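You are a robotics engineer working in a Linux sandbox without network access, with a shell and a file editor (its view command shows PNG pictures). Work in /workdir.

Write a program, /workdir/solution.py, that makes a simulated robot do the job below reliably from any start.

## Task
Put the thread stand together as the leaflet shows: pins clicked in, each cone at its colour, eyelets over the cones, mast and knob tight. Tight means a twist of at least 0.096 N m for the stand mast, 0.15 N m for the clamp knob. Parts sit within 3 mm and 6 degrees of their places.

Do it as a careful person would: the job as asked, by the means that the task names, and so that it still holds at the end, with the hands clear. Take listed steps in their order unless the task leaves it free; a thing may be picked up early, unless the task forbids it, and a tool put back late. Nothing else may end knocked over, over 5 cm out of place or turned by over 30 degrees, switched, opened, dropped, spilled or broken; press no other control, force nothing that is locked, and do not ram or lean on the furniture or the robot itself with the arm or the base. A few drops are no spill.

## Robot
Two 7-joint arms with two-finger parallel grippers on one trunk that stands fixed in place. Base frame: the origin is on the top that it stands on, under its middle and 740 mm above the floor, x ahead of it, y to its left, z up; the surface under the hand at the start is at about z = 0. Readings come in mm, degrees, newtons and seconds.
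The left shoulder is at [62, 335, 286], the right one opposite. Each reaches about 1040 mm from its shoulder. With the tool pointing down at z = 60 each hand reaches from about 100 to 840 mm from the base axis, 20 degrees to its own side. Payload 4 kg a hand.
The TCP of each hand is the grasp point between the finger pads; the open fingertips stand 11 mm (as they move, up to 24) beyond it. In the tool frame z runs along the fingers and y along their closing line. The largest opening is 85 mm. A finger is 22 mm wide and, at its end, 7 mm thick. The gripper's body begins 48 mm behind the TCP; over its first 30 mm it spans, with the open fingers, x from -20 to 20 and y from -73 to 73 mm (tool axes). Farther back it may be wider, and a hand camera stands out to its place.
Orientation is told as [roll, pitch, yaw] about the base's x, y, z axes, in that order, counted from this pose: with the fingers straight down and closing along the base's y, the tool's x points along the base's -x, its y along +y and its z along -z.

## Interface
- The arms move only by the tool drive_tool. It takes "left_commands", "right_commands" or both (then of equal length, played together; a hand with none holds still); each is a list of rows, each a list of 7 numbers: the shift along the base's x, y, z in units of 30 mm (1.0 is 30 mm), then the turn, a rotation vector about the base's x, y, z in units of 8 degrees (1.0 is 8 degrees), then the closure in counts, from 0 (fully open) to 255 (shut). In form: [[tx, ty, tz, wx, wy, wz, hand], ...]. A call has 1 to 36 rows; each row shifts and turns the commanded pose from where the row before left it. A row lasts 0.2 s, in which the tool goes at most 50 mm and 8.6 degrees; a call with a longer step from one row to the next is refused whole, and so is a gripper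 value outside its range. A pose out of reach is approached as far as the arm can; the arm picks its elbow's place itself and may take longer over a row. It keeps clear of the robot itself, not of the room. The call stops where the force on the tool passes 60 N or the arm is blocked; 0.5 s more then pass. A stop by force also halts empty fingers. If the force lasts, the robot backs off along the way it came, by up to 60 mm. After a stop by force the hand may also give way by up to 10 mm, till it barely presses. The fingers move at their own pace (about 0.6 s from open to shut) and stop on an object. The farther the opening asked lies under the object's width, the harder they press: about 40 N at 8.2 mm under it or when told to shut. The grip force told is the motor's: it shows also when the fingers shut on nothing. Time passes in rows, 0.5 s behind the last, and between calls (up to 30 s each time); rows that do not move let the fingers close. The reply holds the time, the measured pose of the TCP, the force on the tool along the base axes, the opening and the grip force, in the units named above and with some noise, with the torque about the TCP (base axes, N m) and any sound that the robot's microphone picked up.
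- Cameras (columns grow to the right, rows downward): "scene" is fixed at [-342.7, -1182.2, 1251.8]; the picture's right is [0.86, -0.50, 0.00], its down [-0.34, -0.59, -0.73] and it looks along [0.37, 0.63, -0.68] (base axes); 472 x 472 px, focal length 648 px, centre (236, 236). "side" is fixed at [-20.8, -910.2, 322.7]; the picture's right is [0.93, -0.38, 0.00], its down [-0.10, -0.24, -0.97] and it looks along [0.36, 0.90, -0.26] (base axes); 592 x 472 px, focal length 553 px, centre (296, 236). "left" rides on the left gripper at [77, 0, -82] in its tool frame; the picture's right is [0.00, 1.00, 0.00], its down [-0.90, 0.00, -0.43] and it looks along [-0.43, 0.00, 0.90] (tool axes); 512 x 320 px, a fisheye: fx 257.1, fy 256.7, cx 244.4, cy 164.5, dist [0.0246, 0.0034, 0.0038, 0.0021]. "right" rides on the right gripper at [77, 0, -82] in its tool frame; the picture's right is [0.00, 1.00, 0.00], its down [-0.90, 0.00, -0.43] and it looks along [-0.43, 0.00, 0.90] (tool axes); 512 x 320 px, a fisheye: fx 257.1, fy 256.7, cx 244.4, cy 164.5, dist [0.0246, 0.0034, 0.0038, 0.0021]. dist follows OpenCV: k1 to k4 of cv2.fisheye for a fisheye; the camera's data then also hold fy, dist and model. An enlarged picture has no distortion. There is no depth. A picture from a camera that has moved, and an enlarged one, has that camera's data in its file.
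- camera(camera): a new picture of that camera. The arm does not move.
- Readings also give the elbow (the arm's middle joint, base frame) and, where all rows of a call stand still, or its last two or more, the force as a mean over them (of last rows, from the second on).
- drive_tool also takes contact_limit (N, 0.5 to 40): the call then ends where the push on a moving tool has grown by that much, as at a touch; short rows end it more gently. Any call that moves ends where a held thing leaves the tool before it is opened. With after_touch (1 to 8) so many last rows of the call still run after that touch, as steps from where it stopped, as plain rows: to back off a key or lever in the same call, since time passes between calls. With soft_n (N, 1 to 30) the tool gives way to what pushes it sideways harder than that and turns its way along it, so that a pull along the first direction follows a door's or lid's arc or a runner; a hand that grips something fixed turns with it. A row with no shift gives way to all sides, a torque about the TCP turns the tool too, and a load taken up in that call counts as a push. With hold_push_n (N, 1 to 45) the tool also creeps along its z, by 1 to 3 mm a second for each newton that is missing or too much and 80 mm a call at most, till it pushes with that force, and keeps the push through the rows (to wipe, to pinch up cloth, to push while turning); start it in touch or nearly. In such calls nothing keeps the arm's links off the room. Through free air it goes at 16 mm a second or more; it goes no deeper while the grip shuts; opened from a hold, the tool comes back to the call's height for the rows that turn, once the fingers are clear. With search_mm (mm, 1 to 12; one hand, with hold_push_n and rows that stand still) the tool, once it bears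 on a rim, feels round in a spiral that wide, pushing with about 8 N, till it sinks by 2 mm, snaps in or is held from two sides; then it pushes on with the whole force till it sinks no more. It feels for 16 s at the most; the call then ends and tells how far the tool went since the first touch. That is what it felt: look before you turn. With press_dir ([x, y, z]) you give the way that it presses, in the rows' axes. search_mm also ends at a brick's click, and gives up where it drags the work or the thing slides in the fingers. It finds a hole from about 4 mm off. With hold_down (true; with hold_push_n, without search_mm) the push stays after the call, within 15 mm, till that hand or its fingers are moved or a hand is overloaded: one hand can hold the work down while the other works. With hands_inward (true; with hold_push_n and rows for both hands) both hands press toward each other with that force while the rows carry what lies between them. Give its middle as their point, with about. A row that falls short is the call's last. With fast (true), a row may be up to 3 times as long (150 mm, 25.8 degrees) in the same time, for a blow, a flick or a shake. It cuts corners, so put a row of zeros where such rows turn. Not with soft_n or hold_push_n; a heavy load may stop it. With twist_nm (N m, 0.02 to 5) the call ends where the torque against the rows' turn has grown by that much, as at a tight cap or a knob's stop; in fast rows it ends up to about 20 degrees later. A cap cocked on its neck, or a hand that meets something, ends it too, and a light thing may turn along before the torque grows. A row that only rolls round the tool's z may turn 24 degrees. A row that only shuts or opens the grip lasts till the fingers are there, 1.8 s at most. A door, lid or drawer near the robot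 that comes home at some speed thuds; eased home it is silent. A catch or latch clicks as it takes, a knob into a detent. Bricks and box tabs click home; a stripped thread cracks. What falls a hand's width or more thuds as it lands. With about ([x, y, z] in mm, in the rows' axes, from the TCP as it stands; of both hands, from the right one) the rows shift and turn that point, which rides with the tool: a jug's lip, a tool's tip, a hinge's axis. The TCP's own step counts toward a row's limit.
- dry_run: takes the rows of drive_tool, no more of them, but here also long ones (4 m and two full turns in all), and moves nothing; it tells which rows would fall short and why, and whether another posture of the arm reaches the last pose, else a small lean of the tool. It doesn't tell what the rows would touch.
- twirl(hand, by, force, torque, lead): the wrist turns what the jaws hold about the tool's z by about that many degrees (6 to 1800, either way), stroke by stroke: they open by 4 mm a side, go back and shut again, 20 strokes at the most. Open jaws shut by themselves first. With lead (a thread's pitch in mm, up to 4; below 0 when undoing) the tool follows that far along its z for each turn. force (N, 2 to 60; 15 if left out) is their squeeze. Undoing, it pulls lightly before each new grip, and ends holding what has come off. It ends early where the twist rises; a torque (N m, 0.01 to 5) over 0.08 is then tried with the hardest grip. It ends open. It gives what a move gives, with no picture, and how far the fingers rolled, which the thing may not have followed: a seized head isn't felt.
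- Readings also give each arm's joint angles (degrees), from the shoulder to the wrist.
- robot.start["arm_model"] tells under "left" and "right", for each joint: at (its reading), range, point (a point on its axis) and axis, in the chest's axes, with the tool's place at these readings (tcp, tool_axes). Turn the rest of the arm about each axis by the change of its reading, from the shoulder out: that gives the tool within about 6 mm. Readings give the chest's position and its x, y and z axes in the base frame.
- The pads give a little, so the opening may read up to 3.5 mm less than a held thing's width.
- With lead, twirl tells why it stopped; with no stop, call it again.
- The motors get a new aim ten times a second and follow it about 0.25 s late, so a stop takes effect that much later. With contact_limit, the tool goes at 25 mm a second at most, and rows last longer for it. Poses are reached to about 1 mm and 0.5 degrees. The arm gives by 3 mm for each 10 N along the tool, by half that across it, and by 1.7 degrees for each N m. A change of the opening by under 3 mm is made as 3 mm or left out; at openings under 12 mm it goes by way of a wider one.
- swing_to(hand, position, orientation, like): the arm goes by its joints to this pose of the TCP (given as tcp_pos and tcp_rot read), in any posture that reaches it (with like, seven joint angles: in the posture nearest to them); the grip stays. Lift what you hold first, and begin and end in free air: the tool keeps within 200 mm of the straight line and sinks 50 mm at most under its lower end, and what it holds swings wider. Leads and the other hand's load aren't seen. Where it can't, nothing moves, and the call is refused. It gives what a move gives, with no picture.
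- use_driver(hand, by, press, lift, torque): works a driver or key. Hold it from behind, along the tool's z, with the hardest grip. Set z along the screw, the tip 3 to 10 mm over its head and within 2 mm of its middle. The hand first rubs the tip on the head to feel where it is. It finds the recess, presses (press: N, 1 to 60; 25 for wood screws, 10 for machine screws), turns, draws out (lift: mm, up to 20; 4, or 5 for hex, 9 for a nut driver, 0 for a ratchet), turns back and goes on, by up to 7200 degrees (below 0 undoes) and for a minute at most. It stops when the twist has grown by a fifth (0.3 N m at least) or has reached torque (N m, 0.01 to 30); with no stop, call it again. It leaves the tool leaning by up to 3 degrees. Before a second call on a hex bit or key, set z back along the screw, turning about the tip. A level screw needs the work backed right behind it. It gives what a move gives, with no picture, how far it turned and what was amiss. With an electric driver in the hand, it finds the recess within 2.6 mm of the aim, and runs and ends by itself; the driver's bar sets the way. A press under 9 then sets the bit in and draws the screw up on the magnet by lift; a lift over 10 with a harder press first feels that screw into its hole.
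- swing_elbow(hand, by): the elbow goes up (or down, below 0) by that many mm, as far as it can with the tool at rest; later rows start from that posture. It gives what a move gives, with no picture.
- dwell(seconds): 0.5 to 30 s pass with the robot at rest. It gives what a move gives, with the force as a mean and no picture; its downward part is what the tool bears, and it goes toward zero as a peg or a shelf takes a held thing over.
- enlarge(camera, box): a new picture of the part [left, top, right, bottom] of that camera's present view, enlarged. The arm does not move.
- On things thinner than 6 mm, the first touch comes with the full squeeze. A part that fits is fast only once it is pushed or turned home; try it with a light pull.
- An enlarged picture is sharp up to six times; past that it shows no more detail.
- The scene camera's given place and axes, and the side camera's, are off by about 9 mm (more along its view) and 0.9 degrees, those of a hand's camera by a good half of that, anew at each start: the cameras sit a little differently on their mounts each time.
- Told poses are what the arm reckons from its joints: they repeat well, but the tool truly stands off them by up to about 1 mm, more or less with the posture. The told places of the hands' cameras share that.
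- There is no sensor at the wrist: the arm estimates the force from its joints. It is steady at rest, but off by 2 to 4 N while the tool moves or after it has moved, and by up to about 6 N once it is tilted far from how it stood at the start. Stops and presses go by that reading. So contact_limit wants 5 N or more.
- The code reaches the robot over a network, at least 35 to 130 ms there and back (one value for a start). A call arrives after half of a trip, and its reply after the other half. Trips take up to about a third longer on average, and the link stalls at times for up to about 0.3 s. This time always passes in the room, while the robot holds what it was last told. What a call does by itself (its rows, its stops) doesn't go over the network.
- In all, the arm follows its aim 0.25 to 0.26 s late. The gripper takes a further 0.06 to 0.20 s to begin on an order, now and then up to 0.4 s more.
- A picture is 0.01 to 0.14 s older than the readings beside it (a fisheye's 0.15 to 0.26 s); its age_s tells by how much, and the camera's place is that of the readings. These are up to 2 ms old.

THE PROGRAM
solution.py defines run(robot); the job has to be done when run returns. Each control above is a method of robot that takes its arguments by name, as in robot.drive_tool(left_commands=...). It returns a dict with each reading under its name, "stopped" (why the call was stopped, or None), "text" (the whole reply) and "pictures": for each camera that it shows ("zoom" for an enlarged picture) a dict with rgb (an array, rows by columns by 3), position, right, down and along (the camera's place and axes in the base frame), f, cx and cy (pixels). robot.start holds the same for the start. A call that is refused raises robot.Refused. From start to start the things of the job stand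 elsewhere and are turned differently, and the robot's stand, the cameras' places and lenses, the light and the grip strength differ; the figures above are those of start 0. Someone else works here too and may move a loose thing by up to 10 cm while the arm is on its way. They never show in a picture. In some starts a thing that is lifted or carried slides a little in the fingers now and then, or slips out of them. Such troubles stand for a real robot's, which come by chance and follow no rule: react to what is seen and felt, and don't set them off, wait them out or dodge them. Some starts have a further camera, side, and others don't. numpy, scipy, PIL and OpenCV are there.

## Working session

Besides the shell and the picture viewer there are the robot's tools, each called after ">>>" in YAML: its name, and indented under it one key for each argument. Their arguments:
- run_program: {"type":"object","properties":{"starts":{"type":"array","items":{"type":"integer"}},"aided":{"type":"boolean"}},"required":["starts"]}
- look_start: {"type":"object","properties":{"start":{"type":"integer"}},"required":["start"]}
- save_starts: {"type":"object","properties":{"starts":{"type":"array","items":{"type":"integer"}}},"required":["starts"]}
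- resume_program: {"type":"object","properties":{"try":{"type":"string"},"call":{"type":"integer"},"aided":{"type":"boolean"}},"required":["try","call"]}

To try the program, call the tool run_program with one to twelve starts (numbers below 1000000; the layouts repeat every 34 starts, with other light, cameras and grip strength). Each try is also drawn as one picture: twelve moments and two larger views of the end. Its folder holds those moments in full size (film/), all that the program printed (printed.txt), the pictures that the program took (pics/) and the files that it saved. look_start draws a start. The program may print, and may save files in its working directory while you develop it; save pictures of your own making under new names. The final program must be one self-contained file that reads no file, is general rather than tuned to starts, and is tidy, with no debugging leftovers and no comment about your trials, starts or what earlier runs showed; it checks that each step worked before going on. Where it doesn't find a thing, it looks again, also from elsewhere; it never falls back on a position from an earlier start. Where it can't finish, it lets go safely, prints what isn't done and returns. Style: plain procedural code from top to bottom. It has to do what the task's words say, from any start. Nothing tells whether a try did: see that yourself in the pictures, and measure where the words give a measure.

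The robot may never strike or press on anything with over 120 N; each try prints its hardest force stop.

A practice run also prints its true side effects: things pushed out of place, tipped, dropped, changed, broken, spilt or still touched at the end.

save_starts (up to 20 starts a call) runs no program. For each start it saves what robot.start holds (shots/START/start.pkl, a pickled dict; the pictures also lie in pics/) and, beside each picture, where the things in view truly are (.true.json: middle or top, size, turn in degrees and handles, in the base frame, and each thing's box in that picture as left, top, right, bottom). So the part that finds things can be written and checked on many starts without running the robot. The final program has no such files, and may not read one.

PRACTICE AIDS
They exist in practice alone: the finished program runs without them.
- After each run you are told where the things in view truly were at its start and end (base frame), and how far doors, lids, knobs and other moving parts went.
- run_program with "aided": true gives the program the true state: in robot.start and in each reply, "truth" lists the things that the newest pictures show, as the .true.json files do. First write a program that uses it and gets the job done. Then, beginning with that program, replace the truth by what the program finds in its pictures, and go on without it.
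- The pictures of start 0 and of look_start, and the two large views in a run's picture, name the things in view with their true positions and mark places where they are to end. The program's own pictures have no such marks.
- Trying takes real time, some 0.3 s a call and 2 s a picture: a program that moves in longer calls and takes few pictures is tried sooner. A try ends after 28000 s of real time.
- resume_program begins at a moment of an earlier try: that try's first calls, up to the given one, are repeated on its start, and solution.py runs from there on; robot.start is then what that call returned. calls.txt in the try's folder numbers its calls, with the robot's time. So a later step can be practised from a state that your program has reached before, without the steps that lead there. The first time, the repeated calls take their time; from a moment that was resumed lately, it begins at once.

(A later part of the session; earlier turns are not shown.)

```bash
cd /workdir && wc -l src/*
```

```text
    59 src/00_head.py
   118 src/10_motion.py
    54 src/20_camera.py
   188 src/30_fit.py
   109 src/35_shapes.py
    31 src/40_calibrate.py
   187 src/45_table.py
   202 src/50_space.py
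    94 src/55_moves.py
   261 src/60_search.py
    69 src/65_grip.py
   175 src/68_plan.py
   206 src/70_handle.py
   302 src/80_steps.py
  2055 total
```

```bash
cd /workdir && cat src/00_head.py src/10_motion.py
```

```text
"""Put the thread stand together as its leaflet shows.

Both hand cameras survey the table and are calibrated on the stand's base. Then the leaflet's steps are done in their
order: pins, felt pads, inserts, cones, mast, guide bar, knob. Each part is measured before it is taken and again in the
hand, and each step is checked. A part that was moved or dropped is sought anew and, if need be, stood up again.

Lengths are in mm and angles in degrees. A pose is a pair of a place and a matrix of axes. All that is known is kept in
the dictionary `job`; a thing in it has a kind, a pose, and what it is on (the table, the rack, the stand, a hand, or
None while it is lost)."""

import contextlib
import itertools
import math

import cv2
import numpy as np
from scipy.optimize import least_squares
from scipy.spatial import cKDTree
from scipy.spatial.transform import Rotation

# The robot
HANDS = ("left", "right")
DOWN = np.diag([-1.0, 1.0, -1.0])
UP = np.array([0.0, 0.0, 1.0])
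UPPER_ARM, FOREARM, WRIST = 421.0, 314.0, 309.5
TABLE_REACH = ((-200.0, -720.0), (940.0, 720.0))
REST = 4
SLACK_GRIP = 0.6

# The stand and the rack, each in its own frame
SEATS = (-120.0, -40.0, 40.0, 120.0)
COLOURS = ("red", "green", "yellow", "blue")
BASE_TOP, PIN_TOP = 20.0, 105.0
RACK_PINS, RACK_MAST = (0.0, 45.0, 90.0, 135.0), 195.0
RACK_WOOD = {"profile": [(20, 0), (20, 32)]}
RODS = ("pin", "mast")
SCREWS = {"mast": {"thread": 4.6, "lead": 1.25, "torque": 0.15}, "knob": {"thread": 5.3, "lead": 1.0, "torque": 0.23}}

# Seeing
CELL = 4.0
FOUND = 0.4
ON_TABLE, TURNING_ON_TABLE = np.eye(6)[[0, 1]], np.eye(6)[[0, 1, 5]]

# Handling. A part is pinched at a height (contact, or one of lying) and a distance aside of its axis, with the
# fingertips some depth below. It goes onto a ring of some radius at the height entry, and is in after the dip.
HOVER, LIFT = 3.5, 95.0
FORK = 12.8
PAD_OPENING = 53.0
PAD_AIMS = [(0.0, 0.0, 0.0), (0.0, 0.0, 0.0), (0.0, 0.8, 0.0), (0.0, -0.8, 0.0), (0.8, 0.0, 0.0), (-0.8, 0.0, 0.0)]
GRIP_FIELDS = ("contact", "depth", "aside", "lying", "width", "open", "lean", "entry", "ring", "dip")
GRIPS = {
    "pin": (82.0, 18.5, 0.0, (16.0, 30.0, 44.0, 56.0, 70.0, 84.0), 8.0, 28.0, 15.0, BASE_TOP, 4.5, 8.0),
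    "pad": (6.5, 5.0, 0.0, (4.5,), 43.0, 74.0, 40.0, PIN_TOP, 3.0, 6.5),
    "insert": (12.0, 6.0, 0.0, (10.0,), 34.0, 54.0, 40.0, PIN_TOP, 3.0, 8.0),
    "cone": (58.0, 6.0, 0.0, (42.0, 56.0), 46.8, 68.0, 40.0, PIN_TOP, None, 8.0),
    "mast": (180.0, 22.4, 0.0, (70.0, 110.0, 145.0, 180.0), 16.0, 36.0, 0.0, 34.0, 3.0, 7.0),
    "bar": (6.0, 4.5, -24.3, (5.0,), 14.0, 36.0, 30.0, 242.0, 2.1, 8.0),
    "knob": (10.0, 6.5, 0.0, (8.0,), 25.6, 48.0, 0.0, 242.0, 2.1, 5.0),
}


# Poses and calls to the robot

class Mishap(Exception):
    """A step did not go as planned."""


def unit(v):
    return v / np.linalg.norm(v, axis=-1, keepdims=True)


def wrap(angle):
    return (angle + 180.0) % 360.0 - 180.0


def heading(v):
    return math.degrees(math.atan2(v[1], v[0]))


def turn(vector):
    """Rotation matrix of a rotation vector given in degrees."""
    return cv2.Rodrigues(np.radians(np.asarray(vector, float)))[0]


def upright(x, y, z=0.0, yaw=0.0):
    """A pose: a place and the axes there."""
    return np.array([x, y, z], float), turn([0, 0, yaw])


def into(pose, points):
    return (points - pose[0]) @ pose[1]


def out_of(pose, points):
    return points @ pose[1].T + pose[0]


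def joined(outer, inner):
    return out_of(outer, inner[0]), outer[1] @ inner[1]


def relative(outer, pose):
    return into(outer, pose[0]), outer[1].T @ pose[1]


def shifted(pose, shift):
    return pose[0] + shift, pose[1]


def tool_axes(yaw, pitch=0.0, roll=0.0):
    return turn([0, 0, yaw]) @ turn([0, pitch, 0]) @ turn([roll, 0, 0]) @ DOWN


def tool_angles(axes):
    """Yaw, pitch and roll of the tool's axes."""
    axes = axes @ DOWN
    return heading(axes[:, 0]), -math.degrees(math.asin(np.clip(axes[2, 0], -1, 1))), heading(axes[2, :0:-1])


def call(job, control, **arguments):
    try:
        reply = getattr(job["robot"], control)(**arguments)
    except job["robot"].Refused as refusal:
        raise Mishap(f"{control} was refused: {refusal}") from refusal
    if "left_tcp_pos" in reply:
        job["now"] = reply
    job["heard"] += " ".join(text for text in reply["text"].splitlines() if text.startswith("heard"))
    return reply


def tool_pose(job, hand):
    roll, pitch, yaw = job["now"][hand + "_tcp_rot"]
    return np.array(job["now"][hand + "_tcp_pos"], float), tool_axes(yaw, pitch, roll)


def aimed_pose(job, hand):
    """Where the next rows start from: the last pose asked for, or after a stop the measured one."""
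    return job["aim"][hand] or tool_pose(job, hand)


def rows_for(job, hand, poses, step=40.0):
    """Rows that lead the tool through the poses in straight pieces."""
    rows = []
    for (place, axes), (next_place, next_axes) in zip([aimed_pose(job, hand), *poses], poses):
        shift = next_place - place
        twist = Rotation.from_matrix(next_axes @ axes.T).as_rotvec(degrees=True)
        count = max(1, math.ceil(max(np.linalg.norm(shift) / step, np.linalg.norm(twist) / 8.0)))
        rows += [[*(shift / 30.0 / count).tolist(), *(twist / 8.0 / count).tolist(), job["closure"][hand]]] * count
    return rows


def drive(job, hand, poses, still=0, step=40.0, **options):
    """Lead the tool through the poses, then stand for some rows."""
    rows = rows_for(job, hand, poses, step) + [[0.0] * 6 + [job["closure"][hand]]] * still
    goal = poses[-1] if poses else aimed_pose(job, hand)
    for first in range(0, len(rows), 36):
        reply = call(job, "drive_tool", **{hand + "_commands": rows[first:first + 36]}, **options)
        if reply["stopped"] or "out of reach" in reply["text"]:
            break
    job["aim"][hand] = None if reply["stopped"] or "out of reach" in reply["text"] else goal
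    return reply


def within_reach(job, hand, poses):
    """Whether the robot itself expects to get through the poses."""
    rows = np.array(rows_for(job, hand, poses))
    rows = [[*part[:, :6].sum(axis=0).tolist(), job["closure"][hand]] for part in np.array_split(rows, min(len(rows), 36))]
    return f"{hand} hand would fall short" not in call(job, "dry_run", **{hand + "_commands": rows})


def closure_for(opening):
    return float(np.interp(opening, [0.0, 7.9, 18.0, 25.2, 85.2], [255.0, 230.0, 200.0, 180.0, 0.0]))


def set_opening(job, hand, opening):
    job["closure"][hand] = closure_for(opening)
    return drive(job, hand, [], still=4)
```

>>> save_starts:
  starts: [5]

```text
shots/5: start.pkl, pics/000_scene.true.json, pics/000_right.true.json, pics/000_left.true.json, pics/000_side.true.json
```

```bash
cd /workdir && cat src/50_space.py src/55_moves.py
```

```text
# Room for the arms

def pose_of(job, thing):
    """A thing's pose in the base frame. It is kept relative to what bears it: the table, the stand or a hand."""
    if thing["on"] in HANDS:
        return joined(tool_pose(job, thing["on"]), thing["pose"])
    if thing["on"] == "stand":
        return joined(job["base"]["pose"], thing["pose"])
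    return thing["pose"]


def solid_of(job, thing):
    return out_of(pose_of(job, thing), SHAPES[thing["kind"]]["solid"])


def on_base(job, thing):
    """Whether a loose thing rests on the base, wholly or in part."""
    solid = solid_of(job, thing)
    return bool(floor_under(job, solid[solid[:, 2] < BASE_TOP + 12.0]).any())


def seated(job, seat=None):
    """What is on the stand, or at one of its seats."""
    return [thing for thing in job["things"] if thing["on"] == "stand"
            and (seat is None or np.linalg.norm(thing["pose"][0][:2] - seat[:2]) < 10.0)]


def held_by(job, hand):
    return next((thing for thing in job["things"] if thing["on"] == hand), None)


def other(hand):
    return HANDS[hand == "left"]


def tube(start, end, radius):
    """Points on the skin of a rod."""
    axis = line(start, end, 20.0)
    across = np.linalg.svd(axis[:1, 3:])[2][1:]
    return (axis[:, None, :3] + ring(radius, 0, 4 + int(radius / 4))[:, :2] @ across).reshape(-1, 3)


def trunk_parts(job):
    """Points of the robot's own post and of the columns of its arms."""
    post = [tube([0, 0, 0], [0, 0, 75], 52), box_points([-105, -35, 75], [85, 35, 110], 12),
            tube([15, 0, 110], [-215, 0, 900], 26)]
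    return post + [tube(shoulder * [1, 1, 0], shoulder + 50 * UP, 48) for shoulder in job["shoulder"].values()]


def arm_points(job, hand, pose, elbow):
    wrist = pose[0] - WRIST * pose[1][:, 2]
    corners = np.vstack([box_points(block[:3], block[3:6], 25) for block in hand_blocks(85.0)])
    return np.vstack([out_of(pose, corners), tube(pose[0] - 75 * pose[1][:, 2], wrist, 44),
                      tube(wrist, elbow, 46), tube(elbow, job["shoulder"][hand], 48)])


def obstacles(job, without=(), arm=None):
    """Points of all that stands about, but for some things, and with an arm where it is now."""
    parts = [solid_of(job, thing) for thing in job["things"]
             if thing["on"] in ("table", "rack", "stand") and not any(thing is left_out for left_out in without)]
    if arm:
        parts.append(arm_points(job, arm, tool_pose(job, arm), np.array(job["now"][arm + "_elbow"])))
    return np.vstack(parts + trunk_parts(job))


def hand_blocks(opening):
    """The hand in the tool's frame, one block a row: low corner, high corner and a radius added round the z axis."""
    behind = [[-54, -16, -118, -30, 16, -82, 0], [0, 0, -140, 0, 0, -75, 38], [40, -14, -116, 101, 14, -80, 0],
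              [0, -46, -163, 81, 46, -139, 0], [0, 0, -355, 0, 0, -139, 45]]
    return np.vstack([np.pad(gripper_boxes(opening).reshape(-1, 6), [(0, 0), (0, 1)]), behind])


def gap_to_blocks(blocks, points):
    """The least distance from the points to the blocks, up to 60 mm."""
    low, high = (blocks[:, :3] - blocks[:, 6:]).min(axis=0), (blocks[:, 3:6] + blocks[:, 6:]).max(axis=0)
    points = points[((points > low - 60.0) & (points < high + 60.0)).all(axis=1)][:, None]
    beyond = np.maximum(np.maximum(blocks[:, :3] - points, points - blocks[:, 3:6]), 0.0)
    aside = np.maximum(np.hypot(beyond[..., 0], beyond[..., 1]) - blocks[:, 6], 0.0)
    return float(np.hypot(aside, beyond[..., 2]).min(initial=60.0))


def clearance(job, pose, opening, points, load=None, floor=0.0):
    """How far the hand and its load keep from the points, the walls and (but for the fingertips) the floor under them."""
    blocks = hand_blocks(opening)
    gap = gap_to_blocks(blocks, into(pose, points))
    if load:
        gap = min(gap, gap_to_blocks(SHAPES[load["kind"]]["blocks"], into(joined(pose, load["pose"]), points)))
    for normal, level in [(-UP, -floor), *job["walls"]]:
        way = normal @ pose[1]
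        far = np.maximum(blocks[2:, :3] * way, blocks[2:, 3:6] * way).sum(axis=1) + blocks[2:, 6] * math.hypot(*way[:2])
        gap = min(gap, level - normal @ pose[0] - far.max())
    return gap


def posture(job, hand, pose):
    """The arm with its elbow on top: its joint angles, the elbow's place, and the slack (mm) to the limits of its reach.

    With the wrist straight, or the tool leaning sideways, the elbow may swing round: it must clear the walls there too."""
    shoulder = job["shoulder"][hand]
    span = pose[0] - WRIST * pose[1][:, 2] - shoulder
    reach, radius, bearing = np.linalg.norm(span), math.hypot(*span[:2]), heading(span)
    cosines = [(UPPER_ARM ** 2 + reach ** 2 - FOREARM ** 2) / (2 * UPPER_ARM * reach),
               (reach ** 2 - UPPER_ARM ** 2 - FOREARM ** 2) / (2 * UPPER_ARM * FOREARM)]
    lift, fold = np.degrees(np.arccos(np.clip(cosines, -1, 1)))
    lean = heading([span[2], radius]) - lift
    hand_axes = (turn([0, 0, bearing]) @ turn([0, lean + fold, 0])).T @ pose[1]
    swivel = heading(hand_axes[:, 2])
    hand_axes = turn([0, 0, -swivel]) @ hand_axes
    bend = heading(hand_axes[[2, 0], 2])
    roll = wrap(heading((turn([0, -bend, 0]) @ hand_axes)[:, 0]) + 180.0)
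    elbow = shoulder + UPPER_ARM * (turn([0, 0, bearing]) @ turn([0, lean, 0]))[:, 2]
    aside = unit(span * (span @ pose[1][:, 2]) / reach ** 2 - pose[1][:, 2])
    swung = shoulder + UPPER_ARM * (math.cos(math.radians(lift)) * span / reach + math.sin(math.radians(lift)) * aside)
    angles = min(110.0 - bend, bend - 12.0, 110.0 - abs(swivel), 145.0 - abs(roll), 150.0 - abs(bearing))
    walls = [level - normal @ swung - 70.0 for normal, level in job["walls"]]
    slack = min(reach - 252.0, 715.0 - reach, radius - 150.0, 3.0 * angles, *walls)
    return np.array([-bearing, lean, 0.0, fold, swivel, bend, roll]), elbow, slack


def polar(job, hand, pose):
    """A tool pose as the arm's column sees it: the wrist's bearing, radius and height, then twist, pitch and roll."""
    wrist = pose[0] - WRIST * pose[1][:, 2]
    away = wrist - job["shoulder"][hand]
    yaw, pitch, roll = tool_angles(pose[1])
    return np.array([heading(away), math.hypot(*away[:2]), wrist[2], wrap(yaw - heading(away) - 180.0), pitch, roll])


def from_polar(job, hand, bearing, radius, height, twist=0.0, pitch=0.0, roll=0.0):
    axes = tool_axes(bearing + 180.0 + twist, pitch, roll)
    x, y = job["shoulder"][hand][:2] + radius * turn([0, 0, bearing])[:2, 0]
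    return np.array([x, y, height]) + WRIST * axes[:, 2], axes


def arcs(job, hand, stops):
    """Poses a row apart through some polar stops: round the arm's column and never through the wrist's end stop."""
    poses = []
    for a, b in zip(stops, stops[1:]):
        span = np.abs(b - a)
        shift = np.linalg.norm([span[0] * (max(a[1], b[1]) + 100.0) / 57.3, span[1], span[2]]) + 2.0 * span[4]
        count = math.ceil(max(shift / 38.0, (abs(b[0] + b[3] - a[0] - a[3]) + span[4] + span[5]) / 7.8) - 1e-3)
        poses += [from_polar(job, hand, *(a + (b - a) * k / count)) for k in range(1, count + 1)]
    return poses


def routes(job, hand, goal):
    """Ways to the goal: first the lowest that keep well clear of everything, then those that barely do."""
    start, load = aimed_pose(job, hand), held_by(job, hand)
    points, opening = obstacles(job, arm=other(hand)), job["now"][hand + "_opening"]
    a, b = polar(job, hand, start), polar(job, hand, goal)
    wanted = min(32.0, *(clearance(job, pose, opening, points, load) for pose in (start, goal))) - 2.0
    tightest = min(0.0, posture(job, hand, start)[2], posture(job, hand, goal)[2]) - 4.0
    narrow = []
    for height in [None, *np.arange(min(a[2], b[2]), 900.0, 35.0)]:
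        for radius in [None] if height is None else [None, 330.0, 470.0]:
            stops = [a, b]
            if height is not None:
                widest = np.interp(height, [300, 500, 600, 700, 800, 900], [710, 660, 570, 470, 340, 160])
                tops = [np.r_[stop[0], min(stop[1], widest), height, stop[3:]] for stop in (a, b)]
                middles = [np.r_[top[0], min(radius, widest), top[2:]] for top in tops] if radius else []
                stops = [a, tops[0], *middles, tops[1], b]
            poses, gap = arcs(job, hand, stops) or [goal], 60.0
            for pose in poses:
                gap = min(gap, clearance(job, pose, opening, points, load) if posture(job, hand, pose)[2] > tightest else -99.0)
                if gap < min(wanted, 6.0):
                    break
            if gap >= wanted:
                yield poses
            elif gap >= min(wanted, 6.0):
                narrow.append((gap, poses))
    yield from (poses for _, poses in sorted(narrow, key=lambda entry: -entry[0]))


def strain(job, hand, poses, opening, points, floor=0.0, limit=np.inf):
    """A cost for working at these poses: low where the arm is at ease and the hand has room, endless where it cannot."""
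    postures = [posture(job, hand, pose) for pose in poses]
    if min(slack for _, _, slack in postures) < 0.0:
        return np.inf
    across = np.sign(job["shoulder"][hand][1])
    cost = max((joints[6] / 45.0) ** 2 + (joints[4] / 20.0) ** 2 + ((joints[3] - 95.0) / 30.0) ** 4
               + (max(28.0 - joints[5], 0.0) / 5.0) ** 2 + (max(across * joints[0] - 55.0, 0.0) / 5.0) ** 2
               for joints, _, _ in postures)
    for place, axes in job["shunned"][hand]:
        cost += max((np.linalg.norm(pose[0] - place) < 80.0) * (12.0 + 25.0 * (np.sum(pose[1] * axes) > 2.6)) for pose in poses)
    for place, axes in job["blocked"]:
        cost += 150.0 * math.exp(-(math.dist(poses[0][0], place) / 20.0) ** 2) * (poses[0][1][:, 1] @ axes[:, 1]) ** 2
    gap = 25.0
    for pose in poses:
        if cost + (25.0 - gap) ** 2 / 6.0 >= limit or gap < 2.0:
            break
        gap = min(gap, clearance(job, pose, opening, points, floor=floor))
    return cost + (25.0 - gap) ** 2 / 6.0 if gap >= 2.0 else np.inf


def easiest(job, hand, options, opening, points, floor=0.0, limit=np.inf):
    """Of some lists of poses, the one with the least strain (None if none stays under the limit), and that strain."""
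    best = (None, limit)
    for poses in sorted(options, key=lambda poses: abs(polar(job, hand, poses[0])[3])):
        cost = strain(job, hand, poses, opening, points, floor, best[1])
        best = (poses, cost) if cost < best[1] else best
    return best


# Moving

def check_hold(job, hand, reply):
    """Notice when what the hand held has gone. A pad is held so lightly that only a picture tells."""
    thing = held_by(job, hand)
    if thing is None:
        return
    pose = pose_of(job, thing)
    if "left the tool" in (reply["stopped"] or ""):
        reply = drive(job, hand, [], still=REST)
    slack = reply[hand + "_opening"] < 3.0 or reply[hand + "_gripper_force"] < SLACK_GRIP
    if slack and (thing["kind"] != "pad" or measure_grip(job, hand) < 0.55):
        thing.update(pose=pose, on=None)
        set_opening(job, hand, grip_of(thing)["open"] - 4.0)
        raise Mishap(f"the {thing['kind']} slipped out of the {hand} hand")


def lead(job, hand, poses, **options):
    """Drive and check that it went through. Tells whether it ended early at a touch, where one was allowed."""
    for _ in range(4):
        reply = drive(job, hand, poses, **options)
        check_hold(job, hand, reply)
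        if "left the tool" not in (reply["stopped"] or ""):
            break
        poses = poses[np.argmin([np.linalg.norm(pose[0] - tool_pose(job, hand)[0]) for pose in poses]):]
    if "contact_limit" in options:
        return bool(reply["stopped"])
    miss = relative(poses[-1], tool_pose(job, hand))
    if reply["stopped"] or max(np.linalg.norm(miss[0]), 100.0 * np.linalg.norm(miss[1] - np.eye(3))) > 6.0:
        job["shunned"][hand].append(poses[-1])
        raise Mishap(f"the {hand} hand did not get there: {reply['stopped'] or 'it fell short'}")
    return False


def nudge(job, hand, shift, **options):
    return lead(job, hand, [shifted(aimed_pose(job, hand), shift)], **options)


def travel(job, hand, goal):
    """Go to a pose by a clear way, straight up first from a tight spot, and come to rest."""
    job["aim"][hand] = None
    start, points = tool_pose(job, hand), obstacles(job, arm=other(hand))
    opening, load = job["now"][hand + "_opening"], held_by(job, hand)
    rises = [0.0] + [rise for rise in np.arange(20.0, 161.0, 20.0) if posture(job, hand, shifted(start, rise * UP))[2] > -10.0]
    gaps = [min(12.0, clearance(job, shifted(start, rise * UP), opening, points, load)) for rise in rises]
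    if max(gaps) > gaps[0]:
        nudge(job, hand, rises[int(np.argmax(gaps))] * UP, step=10.0)
    poses = next((poses for poses in itertools.islice(routes(job, hand, goal), 8) if within_reach(job, hand, poses)), None)
    if poses is None:
        job["shunned"][hand].append(goal)
        raise Mishap(f"the {hand} hand has no clear way")
    lead(job, hand, poses, still=REST)


def settle(job, hand, pose, point=np.zeros(3), tolerance=0.5):
    """Bring a point of the tool, which is near the pose, exactly to where the pose puts it.

    The joints move in small steps, so the tool leans a trifle this way and that till it comes to rest there."""
    target = out_of(pose, point)
    for count in range(20):
        miss = out_of(tool_pose(job, hand), point) - target
        if np.linalg.norm(miss[:2]) < tolerance + 0.025 * count and abs(miss[2]) < 0.7:
            return
        axes = turn(0.3 * turn([0, 0, 137.5 * count])[:, 0]) @ pose[1]
        job["aim"][hand] = shifted(aimed_pose(job, hand), miss / (count + 2.0))
        lead(job, hand, [(target - axes @ point, axes)], still=2)


def ease_arm(job, hand):
    """Bring an elbow that has wandered aside back on top, high above the table."""
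    if abs(job["now"][hand + "_joint angles"][2]) > 28.0 and not held_by(job, hand):
        bearing = np.clip(polar(job, hand, aimed_pose(job, hand))[0], -20.0, 20.0)
        pose = from_polar(job, hand, bearing, 340.0, 740.0)
        make_room(job, hand, [pose])
        travel(job, hand, pose)
        joints, angles = posture(job, hand, pose)[0] * job["mirror"][hand], tool_angles(pose[1])[::-1]
        call(job, "swing_to", hand=hand, position=pose[0].tolist(), orientation=list(angles), like=joints.tolist())
        job["aim"][hand] = None


def make_room(job, hand, poses):
    """Park the other hand where it is well clear of this arm at these poses."""
    idle, here = other(hand), tool_pose(job, other(hand))
    busy = cKDTree(np.vstack([arm_points(job, hand, pose, posture(job, hand, pose)[1]) for pose in poses]))
    outward = np.sign(job["shoulder"][idle][1])
    parks = [from_polar(job, idle, outward * bearing, 290.0, 780.0) for bearing in (10.0, 35.0, 60.0, 85.0, 0.0, -8.0)]
    parks = [pose for pose in parks if clearance(job, pose, 85.0, obstacles(job, arm=hand)) > 25.0]
    arms = [arm_points(job, idle, pose, posture(job, idle, pose)[1]) for pose in parks]
    *crowding, now = (np.exp(-busy.query(points)[0] / 40.0).sum()
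                      for points in arms + [arm_points(job, idle, here, np.array(job["now"][idle + "_elbow"]))])
    if parks and (here[0][2] < 400.0 or outward * polar(job, idle, here)[0] < -10.0 or now > 1.1 * min(crowding) + 0.6):
        travel(job, idle, next(pose for pose, crowd in zip(parks, crowding) if crowd < 1.05 * min(crowding) + 0.3))
```

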